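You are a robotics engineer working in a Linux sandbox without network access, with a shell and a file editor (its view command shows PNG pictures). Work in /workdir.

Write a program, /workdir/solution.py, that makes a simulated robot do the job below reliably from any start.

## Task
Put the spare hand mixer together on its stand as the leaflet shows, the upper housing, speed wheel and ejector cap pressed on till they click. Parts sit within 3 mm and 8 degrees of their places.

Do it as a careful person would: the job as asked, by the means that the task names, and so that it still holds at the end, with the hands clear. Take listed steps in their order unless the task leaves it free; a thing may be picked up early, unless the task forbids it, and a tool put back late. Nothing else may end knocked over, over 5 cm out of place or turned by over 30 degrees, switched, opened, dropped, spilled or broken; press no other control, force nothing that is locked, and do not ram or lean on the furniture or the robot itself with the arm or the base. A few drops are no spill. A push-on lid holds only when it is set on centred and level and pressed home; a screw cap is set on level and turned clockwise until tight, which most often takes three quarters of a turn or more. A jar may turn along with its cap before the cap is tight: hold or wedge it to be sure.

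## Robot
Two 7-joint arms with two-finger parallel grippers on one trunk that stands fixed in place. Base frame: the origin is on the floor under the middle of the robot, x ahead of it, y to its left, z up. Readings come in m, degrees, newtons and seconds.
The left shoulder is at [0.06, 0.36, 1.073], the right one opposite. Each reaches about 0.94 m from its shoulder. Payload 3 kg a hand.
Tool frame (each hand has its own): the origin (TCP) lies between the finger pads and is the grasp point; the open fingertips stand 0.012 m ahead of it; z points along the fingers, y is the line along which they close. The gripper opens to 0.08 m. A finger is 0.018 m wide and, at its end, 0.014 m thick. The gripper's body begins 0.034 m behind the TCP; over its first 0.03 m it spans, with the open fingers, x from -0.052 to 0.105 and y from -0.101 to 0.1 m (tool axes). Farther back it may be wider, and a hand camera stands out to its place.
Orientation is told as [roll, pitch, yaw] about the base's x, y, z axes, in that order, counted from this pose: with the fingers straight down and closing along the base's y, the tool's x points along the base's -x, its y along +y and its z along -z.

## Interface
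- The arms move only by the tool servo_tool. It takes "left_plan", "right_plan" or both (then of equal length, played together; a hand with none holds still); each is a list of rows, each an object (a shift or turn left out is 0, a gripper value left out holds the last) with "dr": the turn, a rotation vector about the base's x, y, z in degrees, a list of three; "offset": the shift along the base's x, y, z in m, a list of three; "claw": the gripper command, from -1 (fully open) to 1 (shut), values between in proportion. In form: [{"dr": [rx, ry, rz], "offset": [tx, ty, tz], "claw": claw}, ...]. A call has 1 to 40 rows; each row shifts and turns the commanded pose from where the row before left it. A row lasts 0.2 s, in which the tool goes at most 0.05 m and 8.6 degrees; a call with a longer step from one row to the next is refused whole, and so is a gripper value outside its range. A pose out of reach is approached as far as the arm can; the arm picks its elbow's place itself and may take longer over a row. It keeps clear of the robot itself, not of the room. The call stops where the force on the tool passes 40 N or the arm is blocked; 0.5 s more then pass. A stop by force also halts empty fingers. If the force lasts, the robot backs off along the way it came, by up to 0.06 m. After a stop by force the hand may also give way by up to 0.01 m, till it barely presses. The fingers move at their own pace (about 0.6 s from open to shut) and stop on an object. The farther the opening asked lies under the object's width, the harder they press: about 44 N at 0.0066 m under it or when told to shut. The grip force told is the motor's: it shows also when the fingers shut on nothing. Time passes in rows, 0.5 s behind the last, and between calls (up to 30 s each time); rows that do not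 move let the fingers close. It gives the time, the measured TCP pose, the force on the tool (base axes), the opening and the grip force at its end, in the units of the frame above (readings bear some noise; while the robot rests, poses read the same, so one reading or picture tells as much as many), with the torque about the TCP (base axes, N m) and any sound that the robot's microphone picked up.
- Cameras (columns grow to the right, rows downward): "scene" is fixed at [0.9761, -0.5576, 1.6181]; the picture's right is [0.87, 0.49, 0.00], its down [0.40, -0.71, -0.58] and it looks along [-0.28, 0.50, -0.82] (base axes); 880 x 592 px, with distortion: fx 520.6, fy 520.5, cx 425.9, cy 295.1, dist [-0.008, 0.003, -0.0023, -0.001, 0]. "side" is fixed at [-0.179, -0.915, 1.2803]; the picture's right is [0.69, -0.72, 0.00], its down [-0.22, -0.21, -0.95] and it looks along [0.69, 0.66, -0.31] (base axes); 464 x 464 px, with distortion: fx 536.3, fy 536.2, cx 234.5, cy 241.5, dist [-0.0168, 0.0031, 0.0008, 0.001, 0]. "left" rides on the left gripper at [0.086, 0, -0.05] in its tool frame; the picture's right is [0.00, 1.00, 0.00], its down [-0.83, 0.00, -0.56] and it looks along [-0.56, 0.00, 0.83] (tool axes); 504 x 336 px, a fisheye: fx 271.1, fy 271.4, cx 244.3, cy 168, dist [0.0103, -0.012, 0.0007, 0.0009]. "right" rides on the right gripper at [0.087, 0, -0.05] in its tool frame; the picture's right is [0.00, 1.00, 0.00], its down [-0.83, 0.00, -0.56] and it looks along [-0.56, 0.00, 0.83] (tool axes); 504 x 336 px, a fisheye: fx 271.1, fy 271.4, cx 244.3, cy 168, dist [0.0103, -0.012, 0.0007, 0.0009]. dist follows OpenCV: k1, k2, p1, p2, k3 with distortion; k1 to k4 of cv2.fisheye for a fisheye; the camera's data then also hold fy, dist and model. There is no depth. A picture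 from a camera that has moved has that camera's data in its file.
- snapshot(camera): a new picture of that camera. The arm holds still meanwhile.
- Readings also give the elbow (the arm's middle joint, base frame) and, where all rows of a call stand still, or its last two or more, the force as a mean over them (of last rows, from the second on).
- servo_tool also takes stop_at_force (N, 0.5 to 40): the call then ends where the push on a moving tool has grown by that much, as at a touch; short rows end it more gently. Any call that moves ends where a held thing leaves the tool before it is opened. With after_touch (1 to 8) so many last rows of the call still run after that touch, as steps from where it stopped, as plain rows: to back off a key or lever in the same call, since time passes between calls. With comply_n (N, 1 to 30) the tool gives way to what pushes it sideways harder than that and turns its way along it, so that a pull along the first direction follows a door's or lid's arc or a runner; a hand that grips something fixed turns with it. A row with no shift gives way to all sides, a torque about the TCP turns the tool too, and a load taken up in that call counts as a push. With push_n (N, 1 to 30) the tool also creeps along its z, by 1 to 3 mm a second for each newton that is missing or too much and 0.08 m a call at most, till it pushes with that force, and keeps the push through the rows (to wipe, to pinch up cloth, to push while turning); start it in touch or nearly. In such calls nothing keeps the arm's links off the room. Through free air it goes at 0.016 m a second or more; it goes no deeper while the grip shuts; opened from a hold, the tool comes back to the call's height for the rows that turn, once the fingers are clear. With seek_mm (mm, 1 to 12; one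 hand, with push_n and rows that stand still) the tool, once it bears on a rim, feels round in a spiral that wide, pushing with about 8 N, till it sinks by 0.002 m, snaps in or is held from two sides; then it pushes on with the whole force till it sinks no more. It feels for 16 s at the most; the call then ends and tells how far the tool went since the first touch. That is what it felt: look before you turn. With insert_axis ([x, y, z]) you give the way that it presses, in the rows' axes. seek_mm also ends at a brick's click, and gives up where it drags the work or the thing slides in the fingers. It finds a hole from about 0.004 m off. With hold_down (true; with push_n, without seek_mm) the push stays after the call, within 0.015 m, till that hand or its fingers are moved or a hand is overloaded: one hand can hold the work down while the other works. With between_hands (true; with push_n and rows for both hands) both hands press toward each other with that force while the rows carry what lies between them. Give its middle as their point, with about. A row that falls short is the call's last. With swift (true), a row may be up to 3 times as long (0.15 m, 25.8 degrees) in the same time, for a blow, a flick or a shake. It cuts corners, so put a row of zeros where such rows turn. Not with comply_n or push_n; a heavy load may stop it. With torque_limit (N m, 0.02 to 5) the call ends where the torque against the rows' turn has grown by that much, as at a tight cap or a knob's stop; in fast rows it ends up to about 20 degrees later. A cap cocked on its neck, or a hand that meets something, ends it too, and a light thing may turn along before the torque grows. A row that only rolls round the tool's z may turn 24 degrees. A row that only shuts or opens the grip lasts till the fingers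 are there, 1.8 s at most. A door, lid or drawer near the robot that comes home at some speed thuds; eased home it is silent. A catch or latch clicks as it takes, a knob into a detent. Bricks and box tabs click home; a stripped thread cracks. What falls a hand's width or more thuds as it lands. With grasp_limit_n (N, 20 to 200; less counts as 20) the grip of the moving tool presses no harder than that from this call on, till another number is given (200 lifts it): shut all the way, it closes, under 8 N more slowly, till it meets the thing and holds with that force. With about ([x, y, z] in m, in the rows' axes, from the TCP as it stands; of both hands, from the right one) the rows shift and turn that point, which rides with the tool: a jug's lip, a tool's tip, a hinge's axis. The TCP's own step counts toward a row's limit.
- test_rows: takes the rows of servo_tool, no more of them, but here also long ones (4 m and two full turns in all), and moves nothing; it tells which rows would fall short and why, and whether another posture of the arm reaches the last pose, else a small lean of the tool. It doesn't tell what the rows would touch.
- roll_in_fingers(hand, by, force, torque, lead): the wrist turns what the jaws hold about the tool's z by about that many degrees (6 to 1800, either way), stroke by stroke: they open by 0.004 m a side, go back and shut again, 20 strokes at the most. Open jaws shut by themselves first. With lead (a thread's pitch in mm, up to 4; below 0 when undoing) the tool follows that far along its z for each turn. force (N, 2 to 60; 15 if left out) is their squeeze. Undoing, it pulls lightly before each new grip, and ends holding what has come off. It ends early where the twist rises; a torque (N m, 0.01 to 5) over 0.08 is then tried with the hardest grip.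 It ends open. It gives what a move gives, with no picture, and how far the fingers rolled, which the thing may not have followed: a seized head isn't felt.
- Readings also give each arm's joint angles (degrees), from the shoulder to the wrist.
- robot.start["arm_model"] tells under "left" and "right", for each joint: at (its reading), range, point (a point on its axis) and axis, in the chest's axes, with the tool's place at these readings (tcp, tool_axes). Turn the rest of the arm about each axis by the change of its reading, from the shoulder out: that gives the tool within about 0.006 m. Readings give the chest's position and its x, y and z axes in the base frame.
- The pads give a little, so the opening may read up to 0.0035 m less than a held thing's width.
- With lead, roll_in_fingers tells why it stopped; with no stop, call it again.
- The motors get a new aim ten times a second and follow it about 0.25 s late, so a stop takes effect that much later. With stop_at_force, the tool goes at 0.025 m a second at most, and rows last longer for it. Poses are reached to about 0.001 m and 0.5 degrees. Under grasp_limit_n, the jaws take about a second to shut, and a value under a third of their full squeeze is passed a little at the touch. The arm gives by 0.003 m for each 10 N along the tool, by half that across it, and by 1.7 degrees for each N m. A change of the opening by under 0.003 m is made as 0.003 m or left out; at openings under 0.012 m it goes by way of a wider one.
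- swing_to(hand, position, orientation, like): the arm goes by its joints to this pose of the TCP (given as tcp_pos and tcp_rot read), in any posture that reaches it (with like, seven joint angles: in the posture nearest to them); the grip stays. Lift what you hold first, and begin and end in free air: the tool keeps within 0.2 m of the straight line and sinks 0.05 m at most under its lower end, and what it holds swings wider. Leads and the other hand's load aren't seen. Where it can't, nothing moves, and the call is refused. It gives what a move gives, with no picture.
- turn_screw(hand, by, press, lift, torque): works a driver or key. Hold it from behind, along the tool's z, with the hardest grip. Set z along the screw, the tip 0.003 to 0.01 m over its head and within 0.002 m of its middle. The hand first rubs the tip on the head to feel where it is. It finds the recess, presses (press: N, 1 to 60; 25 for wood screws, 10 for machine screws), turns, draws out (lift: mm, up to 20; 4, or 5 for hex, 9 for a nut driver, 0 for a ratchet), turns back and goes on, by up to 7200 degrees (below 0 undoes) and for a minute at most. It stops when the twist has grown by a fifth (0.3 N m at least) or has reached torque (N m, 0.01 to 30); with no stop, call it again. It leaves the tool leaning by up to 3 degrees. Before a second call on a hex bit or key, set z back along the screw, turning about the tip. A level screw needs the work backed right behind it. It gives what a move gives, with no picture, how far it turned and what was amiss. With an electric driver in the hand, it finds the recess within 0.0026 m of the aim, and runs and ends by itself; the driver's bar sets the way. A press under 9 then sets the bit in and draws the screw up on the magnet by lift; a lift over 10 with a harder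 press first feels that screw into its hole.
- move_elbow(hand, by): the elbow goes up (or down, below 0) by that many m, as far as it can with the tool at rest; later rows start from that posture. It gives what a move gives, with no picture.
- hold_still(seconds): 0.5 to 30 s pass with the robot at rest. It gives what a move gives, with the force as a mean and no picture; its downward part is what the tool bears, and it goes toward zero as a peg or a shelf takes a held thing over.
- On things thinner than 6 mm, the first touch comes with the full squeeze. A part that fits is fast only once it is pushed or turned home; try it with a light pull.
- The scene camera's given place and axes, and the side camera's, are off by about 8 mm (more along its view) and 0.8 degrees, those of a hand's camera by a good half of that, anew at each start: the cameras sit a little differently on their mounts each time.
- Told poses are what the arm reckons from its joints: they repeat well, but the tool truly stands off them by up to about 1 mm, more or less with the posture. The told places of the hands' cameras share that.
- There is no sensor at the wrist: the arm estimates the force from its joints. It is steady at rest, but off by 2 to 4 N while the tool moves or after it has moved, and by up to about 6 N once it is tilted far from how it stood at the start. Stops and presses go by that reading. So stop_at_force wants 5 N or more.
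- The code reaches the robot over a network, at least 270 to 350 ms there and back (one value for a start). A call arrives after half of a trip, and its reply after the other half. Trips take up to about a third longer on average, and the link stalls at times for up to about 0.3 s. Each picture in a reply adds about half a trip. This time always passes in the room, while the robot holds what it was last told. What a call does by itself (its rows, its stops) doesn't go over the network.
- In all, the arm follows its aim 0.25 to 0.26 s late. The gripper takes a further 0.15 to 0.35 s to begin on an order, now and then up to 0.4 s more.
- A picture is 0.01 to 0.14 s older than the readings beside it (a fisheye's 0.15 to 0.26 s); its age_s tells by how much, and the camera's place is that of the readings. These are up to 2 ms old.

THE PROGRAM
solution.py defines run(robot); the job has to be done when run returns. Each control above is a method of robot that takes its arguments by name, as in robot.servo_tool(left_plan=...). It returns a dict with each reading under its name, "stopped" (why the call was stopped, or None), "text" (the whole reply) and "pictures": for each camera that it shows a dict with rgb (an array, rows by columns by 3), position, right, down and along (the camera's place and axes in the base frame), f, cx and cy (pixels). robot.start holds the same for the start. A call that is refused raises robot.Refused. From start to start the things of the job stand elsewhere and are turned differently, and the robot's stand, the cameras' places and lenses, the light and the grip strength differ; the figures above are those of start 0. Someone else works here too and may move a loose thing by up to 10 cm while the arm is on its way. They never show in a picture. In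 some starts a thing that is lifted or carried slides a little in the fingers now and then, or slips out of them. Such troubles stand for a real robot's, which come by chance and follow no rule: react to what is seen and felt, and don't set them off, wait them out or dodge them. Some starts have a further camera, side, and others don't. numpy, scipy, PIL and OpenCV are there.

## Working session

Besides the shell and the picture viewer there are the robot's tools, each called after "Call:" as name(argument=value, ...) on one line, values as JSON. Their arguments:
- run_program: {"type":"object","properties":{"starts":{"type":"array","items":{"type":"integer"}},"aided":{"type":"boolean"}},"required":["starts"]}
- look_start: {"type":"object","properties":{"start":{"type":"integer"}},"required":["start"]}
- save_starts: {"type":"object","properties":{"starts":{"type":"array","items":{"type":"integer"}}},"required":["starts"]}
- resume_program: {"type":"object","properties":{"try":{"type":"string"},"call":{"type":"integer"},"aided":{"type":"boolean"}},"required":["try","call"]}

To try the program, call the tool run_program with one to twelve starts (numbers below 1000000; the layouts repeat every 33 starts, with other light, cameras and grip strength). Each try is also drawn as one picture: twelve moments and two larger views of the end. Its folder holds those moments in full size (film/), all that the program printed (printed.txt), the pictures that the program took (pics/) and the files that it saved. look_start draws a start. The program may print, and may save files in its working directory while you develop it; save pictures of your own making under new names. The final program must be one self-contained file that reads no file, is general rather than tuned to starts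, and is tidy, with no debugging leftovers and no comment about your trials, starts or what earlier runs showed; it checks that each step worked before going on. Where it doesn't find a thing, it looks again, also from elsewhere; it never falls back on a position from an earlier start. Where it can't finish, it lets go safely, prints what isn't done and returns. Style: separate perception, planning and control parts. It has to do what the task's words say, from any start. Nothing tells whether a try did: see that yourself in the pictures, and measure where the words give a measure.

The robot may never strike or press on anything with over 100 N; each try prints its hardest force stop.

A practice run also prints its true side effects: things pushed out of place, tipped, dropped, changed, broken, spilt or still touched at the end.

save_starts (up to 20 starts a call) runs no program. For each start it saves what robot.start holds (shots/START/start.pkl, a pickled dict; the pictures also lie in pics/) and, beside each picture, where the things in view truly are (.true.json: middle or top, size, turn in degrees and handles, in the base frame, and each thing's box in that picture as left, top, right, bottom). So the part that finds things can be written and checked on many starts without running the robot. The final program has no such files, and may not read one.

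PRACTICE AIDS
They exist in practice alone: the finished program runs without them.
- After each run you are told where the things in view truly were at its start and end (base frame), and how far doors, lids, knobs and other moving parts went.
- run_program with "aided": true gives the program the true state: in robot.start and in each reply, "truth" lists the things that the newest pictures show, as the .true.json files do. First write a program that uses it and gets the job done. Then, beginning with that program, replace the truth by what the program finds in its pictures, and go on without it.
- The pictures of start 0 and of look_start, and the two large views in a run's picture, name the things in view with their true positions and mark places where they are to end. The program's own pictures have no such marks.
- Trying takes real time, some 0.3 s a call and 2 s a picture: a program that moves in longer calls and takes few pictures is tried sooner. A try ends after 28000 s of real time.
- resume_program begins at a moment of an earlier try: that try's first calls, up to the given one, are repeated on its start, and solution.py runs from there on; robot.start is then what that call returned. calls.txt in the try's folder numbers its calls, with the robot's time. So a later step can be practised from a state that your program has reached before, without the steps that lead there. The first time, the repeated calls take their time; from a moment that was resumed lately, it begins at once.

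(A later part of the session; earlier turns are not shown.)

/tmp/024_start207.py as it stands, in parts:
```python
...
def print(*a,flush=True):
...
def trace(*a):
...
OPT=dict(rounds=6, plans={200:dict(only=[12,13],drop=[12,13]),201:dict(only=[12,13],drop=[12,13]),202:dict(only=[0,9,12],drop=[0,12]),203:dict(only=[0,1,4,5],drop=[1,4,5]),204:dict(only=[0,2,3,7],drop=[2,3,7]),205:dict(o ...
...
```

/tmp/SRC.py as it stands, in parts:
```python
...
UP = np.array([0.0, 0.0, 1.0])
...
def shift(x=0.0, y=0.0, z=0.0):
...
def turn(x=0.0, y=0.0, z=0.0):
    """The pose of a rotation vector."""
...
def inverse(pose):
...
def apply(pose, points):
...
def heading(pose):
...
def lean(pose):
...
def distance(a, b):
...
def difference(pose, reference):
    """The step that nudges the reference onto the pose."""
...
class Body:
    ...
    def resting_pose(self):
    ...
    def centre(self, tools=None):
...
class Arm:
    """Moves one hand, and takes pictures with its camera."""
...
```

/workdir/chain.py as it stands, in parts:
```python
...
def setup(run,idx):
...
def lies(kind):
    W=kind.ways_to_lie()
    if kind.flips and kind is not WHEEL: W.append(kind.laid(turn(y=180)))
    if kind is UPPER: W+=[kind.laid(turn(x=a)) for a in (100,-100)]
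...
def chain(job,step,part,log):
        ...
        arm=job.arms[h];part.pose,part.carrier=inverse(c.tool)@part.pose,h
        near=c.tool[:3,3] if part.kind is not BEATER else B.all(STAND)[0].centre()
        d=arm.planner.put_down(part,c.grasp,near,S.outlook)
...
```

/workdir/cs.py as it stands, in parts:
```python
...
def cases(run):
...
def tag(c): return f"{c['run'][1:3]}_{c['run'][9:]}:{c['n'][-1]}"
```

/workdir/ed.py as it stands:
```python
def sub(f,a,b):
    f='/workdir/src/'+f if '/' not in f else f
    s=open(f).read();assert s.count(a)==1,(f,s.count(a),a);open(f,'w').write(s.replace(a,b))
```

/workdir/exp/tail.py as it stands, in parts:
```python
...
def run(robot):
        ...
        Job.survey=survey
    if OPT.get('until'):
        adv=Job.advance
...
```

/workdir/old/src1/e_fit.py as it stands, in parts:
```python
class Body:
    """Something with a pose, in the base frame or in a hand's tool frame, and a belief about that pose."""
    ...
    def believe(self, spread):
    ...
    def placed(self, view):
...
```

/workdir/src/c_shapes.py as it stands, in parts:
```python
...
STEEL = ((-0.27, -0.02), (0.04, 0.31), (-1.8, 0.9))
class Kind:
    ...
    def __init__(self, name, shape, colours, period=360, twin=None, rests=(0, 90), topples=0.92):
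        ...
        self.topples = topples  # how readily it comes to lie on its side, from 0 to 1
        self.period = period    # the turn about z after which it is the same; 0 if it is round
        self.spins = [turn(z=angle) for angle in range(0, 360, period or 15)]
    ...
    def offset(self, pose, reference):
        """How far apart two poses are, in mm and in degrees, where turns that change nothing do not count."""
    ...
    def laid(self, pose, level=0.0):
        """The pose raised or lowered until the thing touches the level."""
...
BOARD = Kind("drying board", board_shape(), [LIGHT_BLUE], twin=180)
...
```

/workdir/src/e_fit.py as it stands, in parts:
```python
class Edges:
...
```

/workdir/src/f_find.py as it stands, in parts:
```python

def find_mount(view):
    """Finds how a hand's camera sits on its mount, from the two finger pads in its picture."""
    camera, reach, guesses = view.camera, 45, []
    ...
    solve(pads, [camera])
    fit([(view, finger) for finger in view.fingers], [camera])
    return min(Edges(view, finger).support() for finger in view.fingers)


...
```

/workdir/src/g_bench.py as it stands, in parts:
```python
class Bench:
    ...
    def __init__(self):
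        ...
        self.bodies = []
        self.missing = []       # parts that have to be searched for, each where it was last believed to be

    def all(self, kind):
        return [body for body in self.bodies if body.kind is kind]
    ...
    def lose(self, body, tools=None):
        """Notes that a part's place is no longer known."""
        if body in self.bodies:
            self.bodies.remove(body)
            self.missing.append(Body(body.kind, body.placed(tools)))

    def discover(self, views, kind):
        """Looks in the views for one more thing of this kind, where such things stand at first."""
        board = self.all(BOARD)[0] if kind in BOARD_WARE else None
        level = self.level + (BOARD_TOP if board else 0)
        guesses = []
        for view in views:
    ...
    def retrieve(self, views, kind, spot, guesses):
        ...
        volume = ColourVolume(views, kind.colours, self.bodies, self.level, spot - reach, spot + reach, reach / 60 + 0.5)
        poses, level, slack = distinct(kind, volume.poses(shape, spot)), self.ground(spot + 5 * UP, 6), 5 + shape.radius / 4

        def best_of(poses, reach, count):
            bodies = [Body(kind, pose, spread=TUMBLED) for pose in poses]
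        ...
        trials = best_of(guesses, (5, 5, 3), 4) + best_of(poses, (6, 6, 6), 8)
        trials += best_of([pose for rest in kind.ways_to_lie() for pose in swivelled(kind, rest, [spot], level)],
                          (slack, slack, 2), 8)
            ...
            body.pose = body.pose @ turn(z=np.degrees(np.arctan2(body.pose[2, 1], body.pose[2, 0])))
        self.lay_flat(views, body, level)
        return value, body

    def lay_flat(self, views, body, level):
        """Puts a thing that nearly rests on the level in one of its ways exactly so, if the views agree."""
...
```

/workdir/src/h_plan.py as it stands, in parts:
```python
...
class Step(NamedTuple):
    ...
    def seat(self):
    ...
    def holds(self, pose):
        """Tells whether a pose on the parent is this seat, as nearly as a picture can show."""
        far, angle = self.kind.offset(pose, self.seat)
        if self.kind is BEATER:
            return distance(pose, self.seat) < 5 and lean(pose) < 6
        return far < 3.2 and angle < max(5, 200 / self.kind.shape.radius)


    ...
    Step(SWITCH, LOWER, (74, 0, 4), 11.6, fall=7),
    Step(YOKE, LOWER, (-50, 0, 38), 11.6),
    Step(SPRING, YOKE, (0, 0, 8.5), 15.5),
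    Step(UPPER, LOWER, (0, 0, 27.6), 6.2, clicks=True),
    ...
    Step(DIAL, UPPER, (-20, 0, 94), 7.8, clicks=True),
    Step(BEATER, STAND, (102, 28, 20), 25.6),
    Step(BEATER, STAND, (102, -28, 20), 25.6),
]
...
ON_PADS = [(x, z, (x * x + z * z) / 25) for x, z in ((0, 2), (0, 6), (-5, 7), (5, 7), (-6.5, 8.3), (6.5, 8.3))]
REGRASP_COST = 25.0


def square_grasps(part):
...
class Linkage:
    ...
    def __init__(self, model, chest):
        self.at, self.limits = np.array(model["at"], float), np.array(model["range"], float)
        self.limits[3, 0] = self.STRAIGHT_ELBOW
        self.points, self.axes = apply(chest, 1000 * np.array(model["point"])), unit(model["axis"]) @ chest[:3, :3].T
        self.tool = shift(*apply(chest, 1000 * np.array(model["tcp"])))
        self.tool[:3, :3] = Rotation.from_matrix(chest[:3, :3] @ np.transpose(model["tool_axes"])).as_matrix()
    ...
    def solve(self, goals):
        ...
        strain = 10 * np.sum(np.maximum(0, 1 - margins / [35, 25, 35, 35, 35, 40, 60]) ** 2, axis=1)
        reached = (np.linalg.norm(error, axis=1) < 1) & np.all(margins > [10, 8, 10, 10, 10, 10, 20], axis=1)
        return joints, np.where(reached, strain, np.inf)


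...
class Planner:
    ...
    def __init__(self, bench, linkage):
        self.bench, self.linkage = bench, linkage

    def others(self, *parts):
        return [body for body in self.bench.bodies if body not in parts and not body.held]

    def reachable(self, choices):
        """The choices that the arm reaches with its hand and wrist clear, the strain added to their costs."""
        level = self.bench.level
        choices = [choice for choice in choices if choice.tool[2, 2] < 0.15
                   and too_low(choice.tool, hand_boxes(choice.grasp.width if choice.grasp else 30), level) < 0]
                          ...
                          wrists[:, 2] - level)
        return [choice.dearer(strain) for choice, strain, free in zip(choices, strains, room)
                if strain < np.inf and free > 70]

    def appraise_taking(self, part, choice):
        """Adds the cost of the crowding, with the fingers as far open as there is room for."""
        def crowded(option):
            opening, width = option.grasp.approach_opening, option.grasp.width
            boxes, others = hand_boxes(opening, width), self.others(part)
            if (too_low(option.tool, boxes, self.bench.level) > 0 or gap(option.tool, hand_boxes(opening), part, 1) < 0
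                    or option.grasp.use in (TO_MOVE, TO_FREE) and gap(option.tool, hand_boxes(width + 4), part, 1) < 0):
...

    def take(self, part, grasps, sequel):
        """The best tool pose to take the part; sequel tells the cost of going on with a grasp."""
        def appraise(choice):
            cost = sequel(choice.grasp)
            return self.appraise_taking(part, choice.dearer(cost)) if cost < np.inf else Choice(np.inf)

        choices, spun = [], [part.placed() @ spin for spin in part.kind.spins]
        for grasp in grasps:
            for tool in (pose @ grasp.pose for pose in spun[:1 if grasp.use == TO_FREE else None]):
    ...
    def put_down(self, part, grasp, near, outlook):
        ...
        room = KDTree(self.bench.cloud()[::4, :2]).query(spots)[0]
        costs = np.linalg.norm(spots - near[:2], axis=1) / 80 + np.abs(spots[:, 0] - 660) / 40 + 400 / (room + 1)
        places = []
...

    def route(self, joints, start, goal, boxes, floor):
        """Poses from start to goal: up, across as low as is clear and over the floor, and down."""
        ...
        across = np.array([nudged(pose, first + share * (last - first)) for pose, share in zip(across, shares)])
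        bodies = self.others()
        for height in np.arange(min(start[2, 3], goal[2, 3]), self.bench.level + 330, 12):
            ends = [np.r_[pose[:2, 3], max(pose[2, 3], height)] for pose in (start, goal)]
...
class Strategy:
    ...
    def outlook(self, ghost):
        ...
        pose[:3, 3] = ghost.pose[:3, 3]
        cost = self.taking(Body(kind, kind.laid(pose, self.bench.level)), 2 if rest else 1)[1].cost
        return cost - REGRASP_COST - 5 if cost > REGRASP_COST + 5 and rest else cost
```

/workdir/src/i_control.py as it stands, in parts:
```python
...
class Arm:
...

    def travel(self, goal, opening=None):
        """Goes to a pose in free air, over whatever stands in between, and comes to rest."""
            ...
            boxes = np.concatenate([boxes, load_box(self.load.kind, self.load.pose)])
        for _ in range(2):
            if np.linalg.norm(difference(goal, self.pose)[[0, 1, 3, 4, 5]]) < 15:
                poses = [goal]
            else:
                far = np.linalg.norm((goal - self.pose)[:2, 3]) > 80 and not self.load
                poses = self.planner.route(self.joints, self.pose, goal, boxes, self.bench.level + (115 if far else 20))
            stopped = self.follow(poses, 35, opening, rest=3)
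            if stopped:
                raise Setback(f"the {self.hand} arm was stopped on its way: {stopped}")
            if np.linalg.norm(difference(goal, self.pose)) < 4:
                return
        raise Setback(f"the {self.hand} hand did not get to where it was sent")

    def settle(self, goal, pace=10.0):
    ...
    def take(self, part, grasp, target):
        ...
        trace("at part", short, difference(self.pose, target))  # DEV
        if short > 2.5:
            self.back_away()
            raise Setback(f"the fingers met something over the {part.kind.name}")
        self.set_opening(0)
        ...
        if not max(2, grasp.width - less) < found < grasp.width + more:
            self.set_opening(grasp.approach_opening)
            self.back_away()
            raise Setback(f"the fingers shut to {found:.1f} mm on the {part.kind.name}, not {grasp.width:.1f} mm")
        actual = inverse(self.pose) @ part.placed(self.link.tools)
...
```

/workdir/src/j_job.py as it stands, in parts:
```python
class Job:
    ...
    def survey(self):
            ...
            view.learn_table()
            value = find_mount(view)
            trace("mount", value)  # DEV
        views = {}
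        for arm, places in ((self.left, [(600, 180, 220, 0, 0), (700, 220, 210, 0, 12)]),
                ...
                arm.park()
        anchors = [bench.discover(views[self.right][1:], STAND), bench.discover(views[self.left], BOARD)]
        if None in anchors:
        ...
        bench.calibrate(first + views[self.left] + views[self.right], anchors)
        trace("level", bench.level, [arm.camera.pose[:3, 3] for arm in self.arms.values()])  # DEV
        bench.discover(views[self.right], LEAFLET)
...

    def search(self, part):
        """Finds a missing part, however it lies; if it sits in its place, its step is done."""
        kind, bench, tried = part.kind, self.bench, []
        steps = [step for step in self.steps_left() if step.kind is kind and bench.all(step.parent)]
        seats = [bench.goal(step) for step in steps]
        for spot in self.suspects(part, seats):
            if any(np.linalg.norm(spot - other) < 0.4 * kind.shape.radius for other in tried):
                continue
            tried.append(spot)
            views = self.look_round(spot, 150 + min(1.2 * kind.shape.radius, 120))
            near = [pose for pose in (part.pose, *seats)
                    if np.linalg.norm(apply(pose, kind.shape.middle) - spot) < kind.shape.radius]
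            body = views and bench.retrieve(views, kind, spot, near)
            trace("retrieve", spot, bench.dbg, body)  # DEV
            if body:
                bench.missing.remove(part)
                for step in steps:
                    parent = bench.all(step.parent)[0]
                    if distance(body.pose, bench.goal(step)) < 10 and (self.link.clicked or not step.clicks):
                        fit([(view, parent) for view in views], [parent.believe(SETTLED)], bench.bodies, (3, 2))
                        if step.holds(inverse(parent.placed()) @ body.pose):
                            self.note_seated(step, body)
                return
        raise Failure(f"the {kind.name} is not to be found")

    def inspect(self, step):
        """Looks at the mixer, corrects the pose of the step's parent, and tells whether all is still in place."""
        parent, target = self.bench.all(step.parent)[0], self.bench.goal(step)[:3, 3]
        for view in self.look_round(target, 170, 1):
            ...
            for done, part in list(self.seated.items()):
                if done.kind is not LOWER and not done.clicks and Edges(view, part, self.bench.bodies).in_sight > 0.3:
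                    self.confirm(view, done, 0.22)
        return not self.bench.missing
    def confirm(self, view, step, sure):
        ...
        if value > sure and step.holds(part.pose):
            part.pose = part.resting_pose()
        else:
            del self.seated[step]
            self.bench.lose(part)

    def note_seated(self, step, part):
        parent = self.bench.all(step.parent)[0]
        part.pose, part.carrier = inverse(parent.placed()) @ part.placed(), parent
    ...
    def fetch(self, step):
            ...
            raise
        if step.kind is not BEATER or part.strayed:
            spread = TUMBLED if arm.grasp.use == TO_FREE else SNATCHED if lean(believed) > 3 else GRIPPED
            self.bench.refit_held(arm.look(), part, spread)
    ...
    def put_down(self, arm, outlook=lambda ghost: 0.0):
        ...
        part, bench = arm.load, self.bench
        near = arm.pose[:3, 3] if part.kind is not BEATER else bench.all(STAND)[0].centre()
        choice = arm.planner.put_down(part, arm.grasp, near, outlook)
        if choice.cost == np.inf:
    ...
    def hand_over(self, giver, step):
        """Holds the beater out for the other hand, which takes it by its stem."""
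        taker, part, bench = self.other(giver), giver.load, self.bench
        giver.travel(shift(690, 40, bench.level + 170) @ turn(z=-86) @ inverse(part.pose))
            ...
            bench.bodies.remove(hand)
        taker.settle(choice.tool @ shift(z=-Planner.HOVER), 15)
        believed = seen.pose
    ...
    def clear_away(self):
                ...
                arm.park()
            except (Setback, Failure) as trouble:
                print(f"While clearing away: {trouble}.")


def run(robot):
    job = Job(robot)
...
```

```bash
cd /workdir; export OMP_NUM_THREADS=1; python - <<'E'
from ed import sub
# ---- kinds
sub('c_shapes.py','''        self.period = period ''','''        self.sure = 0.47 if STEEL in colours else 0.35     # the likeness from which a search for it ends
        self.period = period ''')
# ---- plan
sub('h_plan.py','''        far, angle = self.kind.offset(pose, self.seat)
        if self.kind is BEATER:
            return distance(pose, self.seat) < 5 and lean(pose) < 6
        return far < 3.2 and angle < max(5, 200 / self.kind.shape.radius)
''','''        far, angle = self.kind.offset(pose, self.seat)
        if self.kind is BEATER:
            return far < 10 and lean(pose) < 9 and pose[2, 3] < self.seat[2, 3] + 4
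        return far < 5 and angle < max(6, 250 / self.kind.shape.radius)
''')
sub('h_plan.py','Step(YOKE, LOWER, (-50, 0, 38), 11.6),','Step(YOKE, LOWER, (-50, 0, 38), 11.6, fall=3),')
sub('h_plan.py','Step(SPRING, YOKE, (0, 0, 8.5), 15.5),','Step(SPRING, YOKE, (0, 0, 8.5), 15.5, fall=7),')
sub('h_plan.py','Step(BEATER, STAND, (102, 28, 20), 25.6),','Step(BEATER, STAND, (102, 28, 20), 25.6, fall=12),')
sub('h_plan.py','Step(BEATER, STAND, (102, -28, 20), 25.6),','Step(BEATER, STAND, (102, -28, 20), 25.6, fall=12),')
sub('h_plan.py','''        self.limits[3, 0] = self.STRAIGHT_ELBOW
''','''        self.limits[3, 0] = self.STRAIGHT_ELBOW
        self.side = np.sign(model["point"][0][1])
''')
sub('h_plan.py','''        reached = (np.linalg.norm(error, axis=1) < 1) & np.all(margins > [10, 8, 10, 10, 10, 10, 20], axis=1)
''','''        reached = (np.linalg.norm(error, axis=1) < 1) & np.all(margins > [10, 8, 10, 10, 10, 10, 20], axis=1)
        reached &= self.side * goals[:, 1, 2] < 0.85    # fingers that point outward need the elbow across the trunk
''')
sub('h_plan.py','''        self.bench, self.linkage = bench, linkage

    def others''','''        self.bench, self.linkage = bench, linkage
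        self.failures = []      # tool poses at which something went wrong

    def bad_luck(self, tool):
        """The cost of trying again much as the arm has tried in vain."""
        return sum(12 for failure in self.failures
                   if distance(tool, failure) < 50 and np.linalg.norm(difference(tool, failure)[3:]) < 20)

    def others''')
sub('h_plan.py','''        return [choice.dearer(strain) for choice, strain, free in zip(choices, strains, room)
''','''        return [choice.dearer(strain + self.bad_luck(choice.tool)) for choice, strain, free in zip(choices, strains, room)
''')
sub('h_plan.py','''        cost = self.taking(Body(kind, kind.laid(pose, self.bench.level)), 2 if rest else 1)[1].cost
        return cost - REGRASP_COST - 5 if cost > REGRASP_COST + 5 and rest else cost
''','''        lying = rest != kind.rests[0]
        cost = self.taking(Body(kind, kind.laid(pose, self.bench.level)), 2 if lying else 1)[1].cost
        return cost - REGRASP_COST - 5 if cost > REGRASP_COST + 5 and lying else cost

    def meeting(self, giver, taker, part, opening):
        """Where a hand is to hold a beater, which has this pose in it, so that the other can take it best."""
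        def appraise(choice):
            hand = hand_body(choice.tool, opening)
            return choice.dearer(self.planners[taker].take(Body(part.kind, choice.tool @ part.pose), GRASPS[part.kind],
                                                           self.sequels[taker], [hand]).cost)

        place = shift(*MEETING_PLACE, self.bench.level + 170)
        choices = [Choice(abs(yaw) / 20, place @ turn(z=yaw - 86) @ inverse(part.pose)) for yaw in range(-60, 61, 15)]
        return cheapest(self.planners[giver].reachable(choices), appraise, 5).tool
''')
sub('h_plan.py','''REGRASP_COST = 25.0
''','''REGRASP_COST = 25.0
MEETING_PLACE = np.array([690.0, 40.0])     # where both hands reach well
''')
sub('h_plan.py','''    def appraise_taking(self, part, choice):''','''    def appraise_taking(self, part, choice, others):''')
sub('h_plan.py','''            boxes, others = hand_boxes(opening, width), self.others(part)
''','''            boxes = hand_boxes(opening, width)
''')
sub('h_plan.py','''    def take(self, part, grasps, sequel):''','''    def take(self, part, grasps, sequel, hands=()):''')
sub('h_plan.py','''            return self.appraise_taking(part, choice.dearer(cost)) if cost < np.inf else Choice(np.inf)

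        choices, spun = [], [part.placed() @ spin for spin in part.kind.spins]
''','''            return self.appraise_taking(part, choice.dearer(cost), others) if cost < np.inf else Choice(np.inf)

        others, choices, spun = [*self.others(part), *hands], [], [part.placed() @ spin for spin in part.kind.spins]
''')
sub('h_plan.py','''    def route(self, joints, start, goal, boxes, floor):''','''    def route(self, joints, start, goal, boxes, floor, hands=()):''')
sub('h_plan.py','''        bodies = self.others()
        for height''','''        bodies = [*self.others(), *hands]
        for height''')
# ---- control
sub('i_control.py','''    def travel(self, goal, opening=None):''','''    def travel(self, goal, opening=None, hands=()):''')
sub('i_control.py','''                poses = self.planner.route(self.joints, self.pose, goal, boxes, self.bench.level + (115 if far else 20))
            stopped = self.follow(poses, 35, opening, rest=3)
            if stopped:
                raise Setback(f"the {self.hand} arm was stopped on its way: {stopped}")
            if np.linalg.norm(difference(goal, self.pose)) < 4:
                return
        raise Setback(f"the {self.hand} hand did not get to where it was sent")
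''','''                floor = self.bench.level + (115 if far else 20)
                poses = self.planner.route(self.joints, self.pose, goal, boxes, floor, hands)
            stopped = self.follow(poses, 35, opening, rest=3)
            if stopped:
                break
            if np.linalg.norm(difference(goal, self.pose)) < 4:
                return
        self.planner.failures.append(goal)
        raise Setback(f"the {self.hand} hand did not get to where it was sent ({stopped or 'out of reach'})")
''')
sub('i_control.py','''        if short > 2.5:
            self.back_away()''','''        if short > 2.5:
            self.planner.failures.append(target)
            self.back_away()''')
sub('i_control.py','''            self.set_opening(grasp.approach_opening)
            self.back_away()
            raise''','''            self.planner.failures.append(target)
            self.set_opening(grasp.approach_opening)
            self.back_away()
            raise''')
# ---- bench
sub('g_bench.py','''        self.missing = []       # parts that have to be searched for, each where it was last believed to be
''','''        self.missing = []       # parts that have to be searched for, each where it was last believed to be
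        self.finds = []         # the kind and the place of all that searches have turned up
''')
sub('g_bench.py','''        if body in self.bodies:
            self.bodies.remove(body)
            self.missing.append(Body(body.kind, body.placed(tools)))
''','''        if body in self.bodies:
            self.bodies.remove(body)
            self.missing.append(Body(body.kind, body.placed(tools)))

    def regain(self, missing, body):
        self.missing.remove(missing)
        self.bodies.append(body)
        self.finds.append((body.kind, body.centre()))
''')
sub('g_bench.py','''        self.lay_flat(views, body, level)
        return value, body
''','''        self.lay_flat(views, body, level)
        in_vain = sum(other is kind and np.linalg.norm(centre - body.centre()) < 5 for other, centre in self.finds)
        return value * 0.88 ** (in_vain + (len(views) < 2)), body
''')
sub('g_bench.py','''        poses, level, slack = distinct(kind, volume.poses(shape, spot)), self.ground(spot + 5 * UP, 6), 5 + shape.radius / 4
''','''        poses, level, slack = distinct(kind, volume.poses(shape, spot)), self.ground(spot + 5 * UP, 6), 5 + shape.radius / 4
        spots = [spot, *(patch for patch in volume.spots(0.4 * shape.radius)[:1] if np.linalg.norm(patch - spot) > slack)]
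''')
sub('g_bench.py','swivelled(kind, rest, [spot], level)]','swivelled(kind, rest, spots, level)]')
# ---- job
s=open('src/j_job.py').read()
a=s.index('    def search(self');b=s.index('    def inspect(')
sub('j_job.py',s[a:b],'''    def search(self, part):
        """Finds a missing part, however it lies; if it sits in its place, its step is done."""
        kind, bench, tried, finds = part.kind, self.bench, [], [(0.0, None, None)]
        steps = [step for step in self.steps_left() if step.kind is kind and bench.all(step.parent)]
        seats = [bench.goal(step) for step in steps]
        for spot in self.suspects(part, seats):
            if all(np.linalg.norm(spot - other) > 0.4 * kind.shape.radius for other in tried):
                tried.append(spot)
                views = self.look_round(spot, 150 + min(1.2 * kind.shape.radius, 120))
                near = [pose for pose in (part.pose, *seats)
                        if np.linalg.norm(apply(pose, kind.shape.middle) - spot) < kind.shape.radius]
                if views:
                    finds.append((*bench.retrieve(views, kind, spot, near), views))
                    trace("retrieve", spot, bench.dbg, *finds[-1][:2])  # DEV
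                if finds[-1][0] >= kind.sure:
                    break
        value, body, views = max(finds, key=worth)
        if value < kind.sure - 0.1:
            raise Failure(f"the {kind.name} is not to be found")
        bench.regain(part, body)
        for step in steps:
            parent = bench.all(step.parent)[0]
            if distance(body.pose, bench.goal(step)) < 12 and (self.link.clicked or not step.clicks):
                fit([(view, parent) for view in views], [parent.believe(SETTLED)], bench.bodies, (3, 2))
                if step.holds(inverse(parent.placed()) @ body.pose):
                    self.note_seated(step, body)

''')
sub('j_job.py','''                if done.kind is not LOWER and not done.clicks and Edges(view, part, self.bench.bodies).in_sight > 0.3:
                    self.confirm(view, done, 0.22)''','''                shows = Edges(view, part, self.bench.bodies).in_sight > 0.3
                if shows and done in self.seated and done.kind is not LOWER and not done.clicks:
                    self.confirm(view, done, Bench.DOUBTFUL)''')
sub('j_job.py','''            part.pose = part.resting_pose()
        else:
            del self.seated[step]
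            self.bench.lose(part)
''','''            part.pose = part.resting_pose()
            return
        for done, other in list(self.seated.items()):
            if part in (other, other.carrier):
                del self.seated[done]
                self.bench.lose(other)
''')
sub('j_job.py','''        if step.kind is not BEATER or part.strayed:
''','''        if step.kind is not SPRING and (step.kind is not BEATER or part.strayed):
''')
sub('j_job.py','''        near = arm.pose[:3, 3] if part.kind is not BEATER else bench.all(STAND)[0].centre()
''','''        near = MEETING_PLACE if part.kind is BEATER else arm.pose[:2, 3]
''')
sub('h_plan.py','spots - near[:2]','spots - near')
s=open('src/j_job.py').read()
a=s.index('        taker, part, bench = self.other(giver)');b=s.index('        taker.settle(choice.tool @ shift(z=-Planner.HOVER), 15)')
sub('j_job.py',s[a:b],'''        taker, part, bench, strategy = self.other(giver), giver.load, self.bench, self.strategy(step)
        offer = strategy.meeting(giver.hand, taker.hand, part, giver.grasp.release_opening)
        if offer is None:
            raise Setback("the beater cannot be passed on as it is held")
        giver.travel(offer)
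        bench.refit_held(giver.look(), part, (1, 0.5, 3, 2, 2, 2))
        trace("  in hand", *bench.dbg, part)  # DEV
        seen, hands = Body(part.kind, part.placed(self.link.tools)), [hand_body(giver.pose, giver.grasp.release_opening)]
        choice = taker.planner.take(seen, GRASPS[part.kind], strategy.sequels[taker.hand], hands)
        if choice.cost == np.inf:
            raise Setback("the other hand cannot take the beater")
        trace("  taker", choice.cost, choice.tool[:3, 2], offer[:3, 2])  # DEV
        taker.travel(choice.tool @ shift(z=-110), 30, hands)
''')
s=open('src/j_job.py').read()
a=s.index('        anchors = [bench.discover');b=s.index('        trace("level"')
sub('j_job.py',s[a:b],'''        for _ in range(2):
            bench.bodies.clear()
            anchors = [bench.discover(views[self.right][1:], STAND), bench.discover(views[self.left], BOARD)]
            if None in anchors:
                raise Failure("the stand or the drying board is not to be seen")
            bench.calibrate(first + views[self.left] + views[self.right], anchors)
''')
sub('j_job.py','''            value = find_mount(view)
            trace("mount", value)  # DEV
''','''            find_mount(view)
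''')
sub('e_fit.py','''    fit([(view, finger) for finger in view.fingers], [camera])
    return min(Edges(view, finger).support() for finger in view.fingers)
''','''    fit([(view, finger) for finger in view.fingers], [camera])
''') if 'def find_mount' in open('src/e_fit.py').read() else sub('f_find.py','''    fit([(view, finger) for finger in view.fingers], [camera])
    return min(Edges(view, finger).support() for finger in view.fingers)
''','''    fit([(view, finger) for finger in view.fingers], [camera])
''')
E
sed -i 's/if kind.flips and kind is not WHEEL/if kind in(MOTOR,SWITCH,CAP,DIAL)/; s/near=c.tool\[:3,3\] if part.kind is not BEATER else B.all(STAND)\[0\].centre()/near=c.tool[:2,3] if part.kind is not BEATER else MEETING_PLACE/' chain.py
python er.py "lower housing"; python - <<'E'
from v7 import *
for run in ('024_start200','025_start330'):
  for c in [c for c in cases(run) if c['f']=='refit_held' and c['by']=='hand_over'][:3]:
    bench,V,A=setup(c);PP=planners(run,bench);t=time.time();S=Strategy(bench,PP,STEPS[12]);T=S.meeting('left','right',A[0],53)
    seen=Body(BEATER,T@A[0].pose);ch=PP['right'].take(seen,GRASPS[BEATER],S.sequels['right'],[hand_body(T,53)])
    print(tag(c),heading(seen.pose).round(),T[:3,2],ch.tool[:3,2],'%.1f'%ch.cost,'%.1fs'%(time.time()-t),PP['right'].linkage.side)
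E
```

```text
lower housing 22s: 24_202:72 0.43/0.23 | 24_202:91 none 0.00/0.05 | 25_339:21 0.63/0.33 | 25_347:40 0.43/0.23
24_200:57 -86.0 [ 0.04 -0.66 -0.75] [ 0.27  0.96 -0.09] 3.4 0.4s -1.0
24_200:154 -131.0 [ 0.06 -1.    0.01] [-0.48  0.87 -0.09] 4.2 0.9s -1.0
24_200:210 -131.0 [ 0.09 -0.99 -0.05] [-0.48  0.87 -0.09] 4.2 0.8s -1.0
25_330:341 -86.0 [ 0.05 -0.67 -0.74] [ 0.1   0.99 -0.  ] 0.4 0.3s -1.0Traceback (most recent call last):
  File "<stdin>", line 5, in <module>
ValueError: matmul: Input operand 0 does not have enough dimensions (has 0, gufunc core with signature (n?,k),(k,m?)->(n?,m?) requires 1)
```

```bash
cd /workdir; export OMP_NUM_THREADS=1; python - <<'E'
from ed import sub
sub('j_job.py','''    except (Setback, Failure) as trouble:
        print(f"Stopped: {trouble}.")
    finally:
        job.clear_away()
''','''    except Exception as trouble:
        print(f"Stopped: {trouble}.")
        print(__import__("traceback").format_exc()[-900:] if not isinstance(trouble, (Setback, Failure)) else "")  # DEV
    job.clear_away()
''')
sub('./exp/tail.py','''    if OPT.get('until'):''','''    if OPT.get('high'):
        feel=Arm.feel
        def f(arm,goal,pace=2.0,expected=np.inf):
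            h={BEATER:15,SPRING:10,YOKE:6}.get(arm.load.kind,0) if arm.load and expected==np.inf else 0
            return feel(arm,shift(z=h)@goal,pace,expected)+h
        Arm.feel=f
    if OPT.get('until'):''')
E
mkdir -p old/v26; cp src/* old/v26; ./mk "plans={351:dict(high=1),200:dict(only=[12,13],drop=[12,13],seed=1),201:dict(only=[12,13],drop=[12]),352:dict(only=[0,2,3,7,8],drop=[7,8])}"; df -h /workdir | tail -1
```

```text
/dev/vda        252G  5.5G   76G   7% /
```

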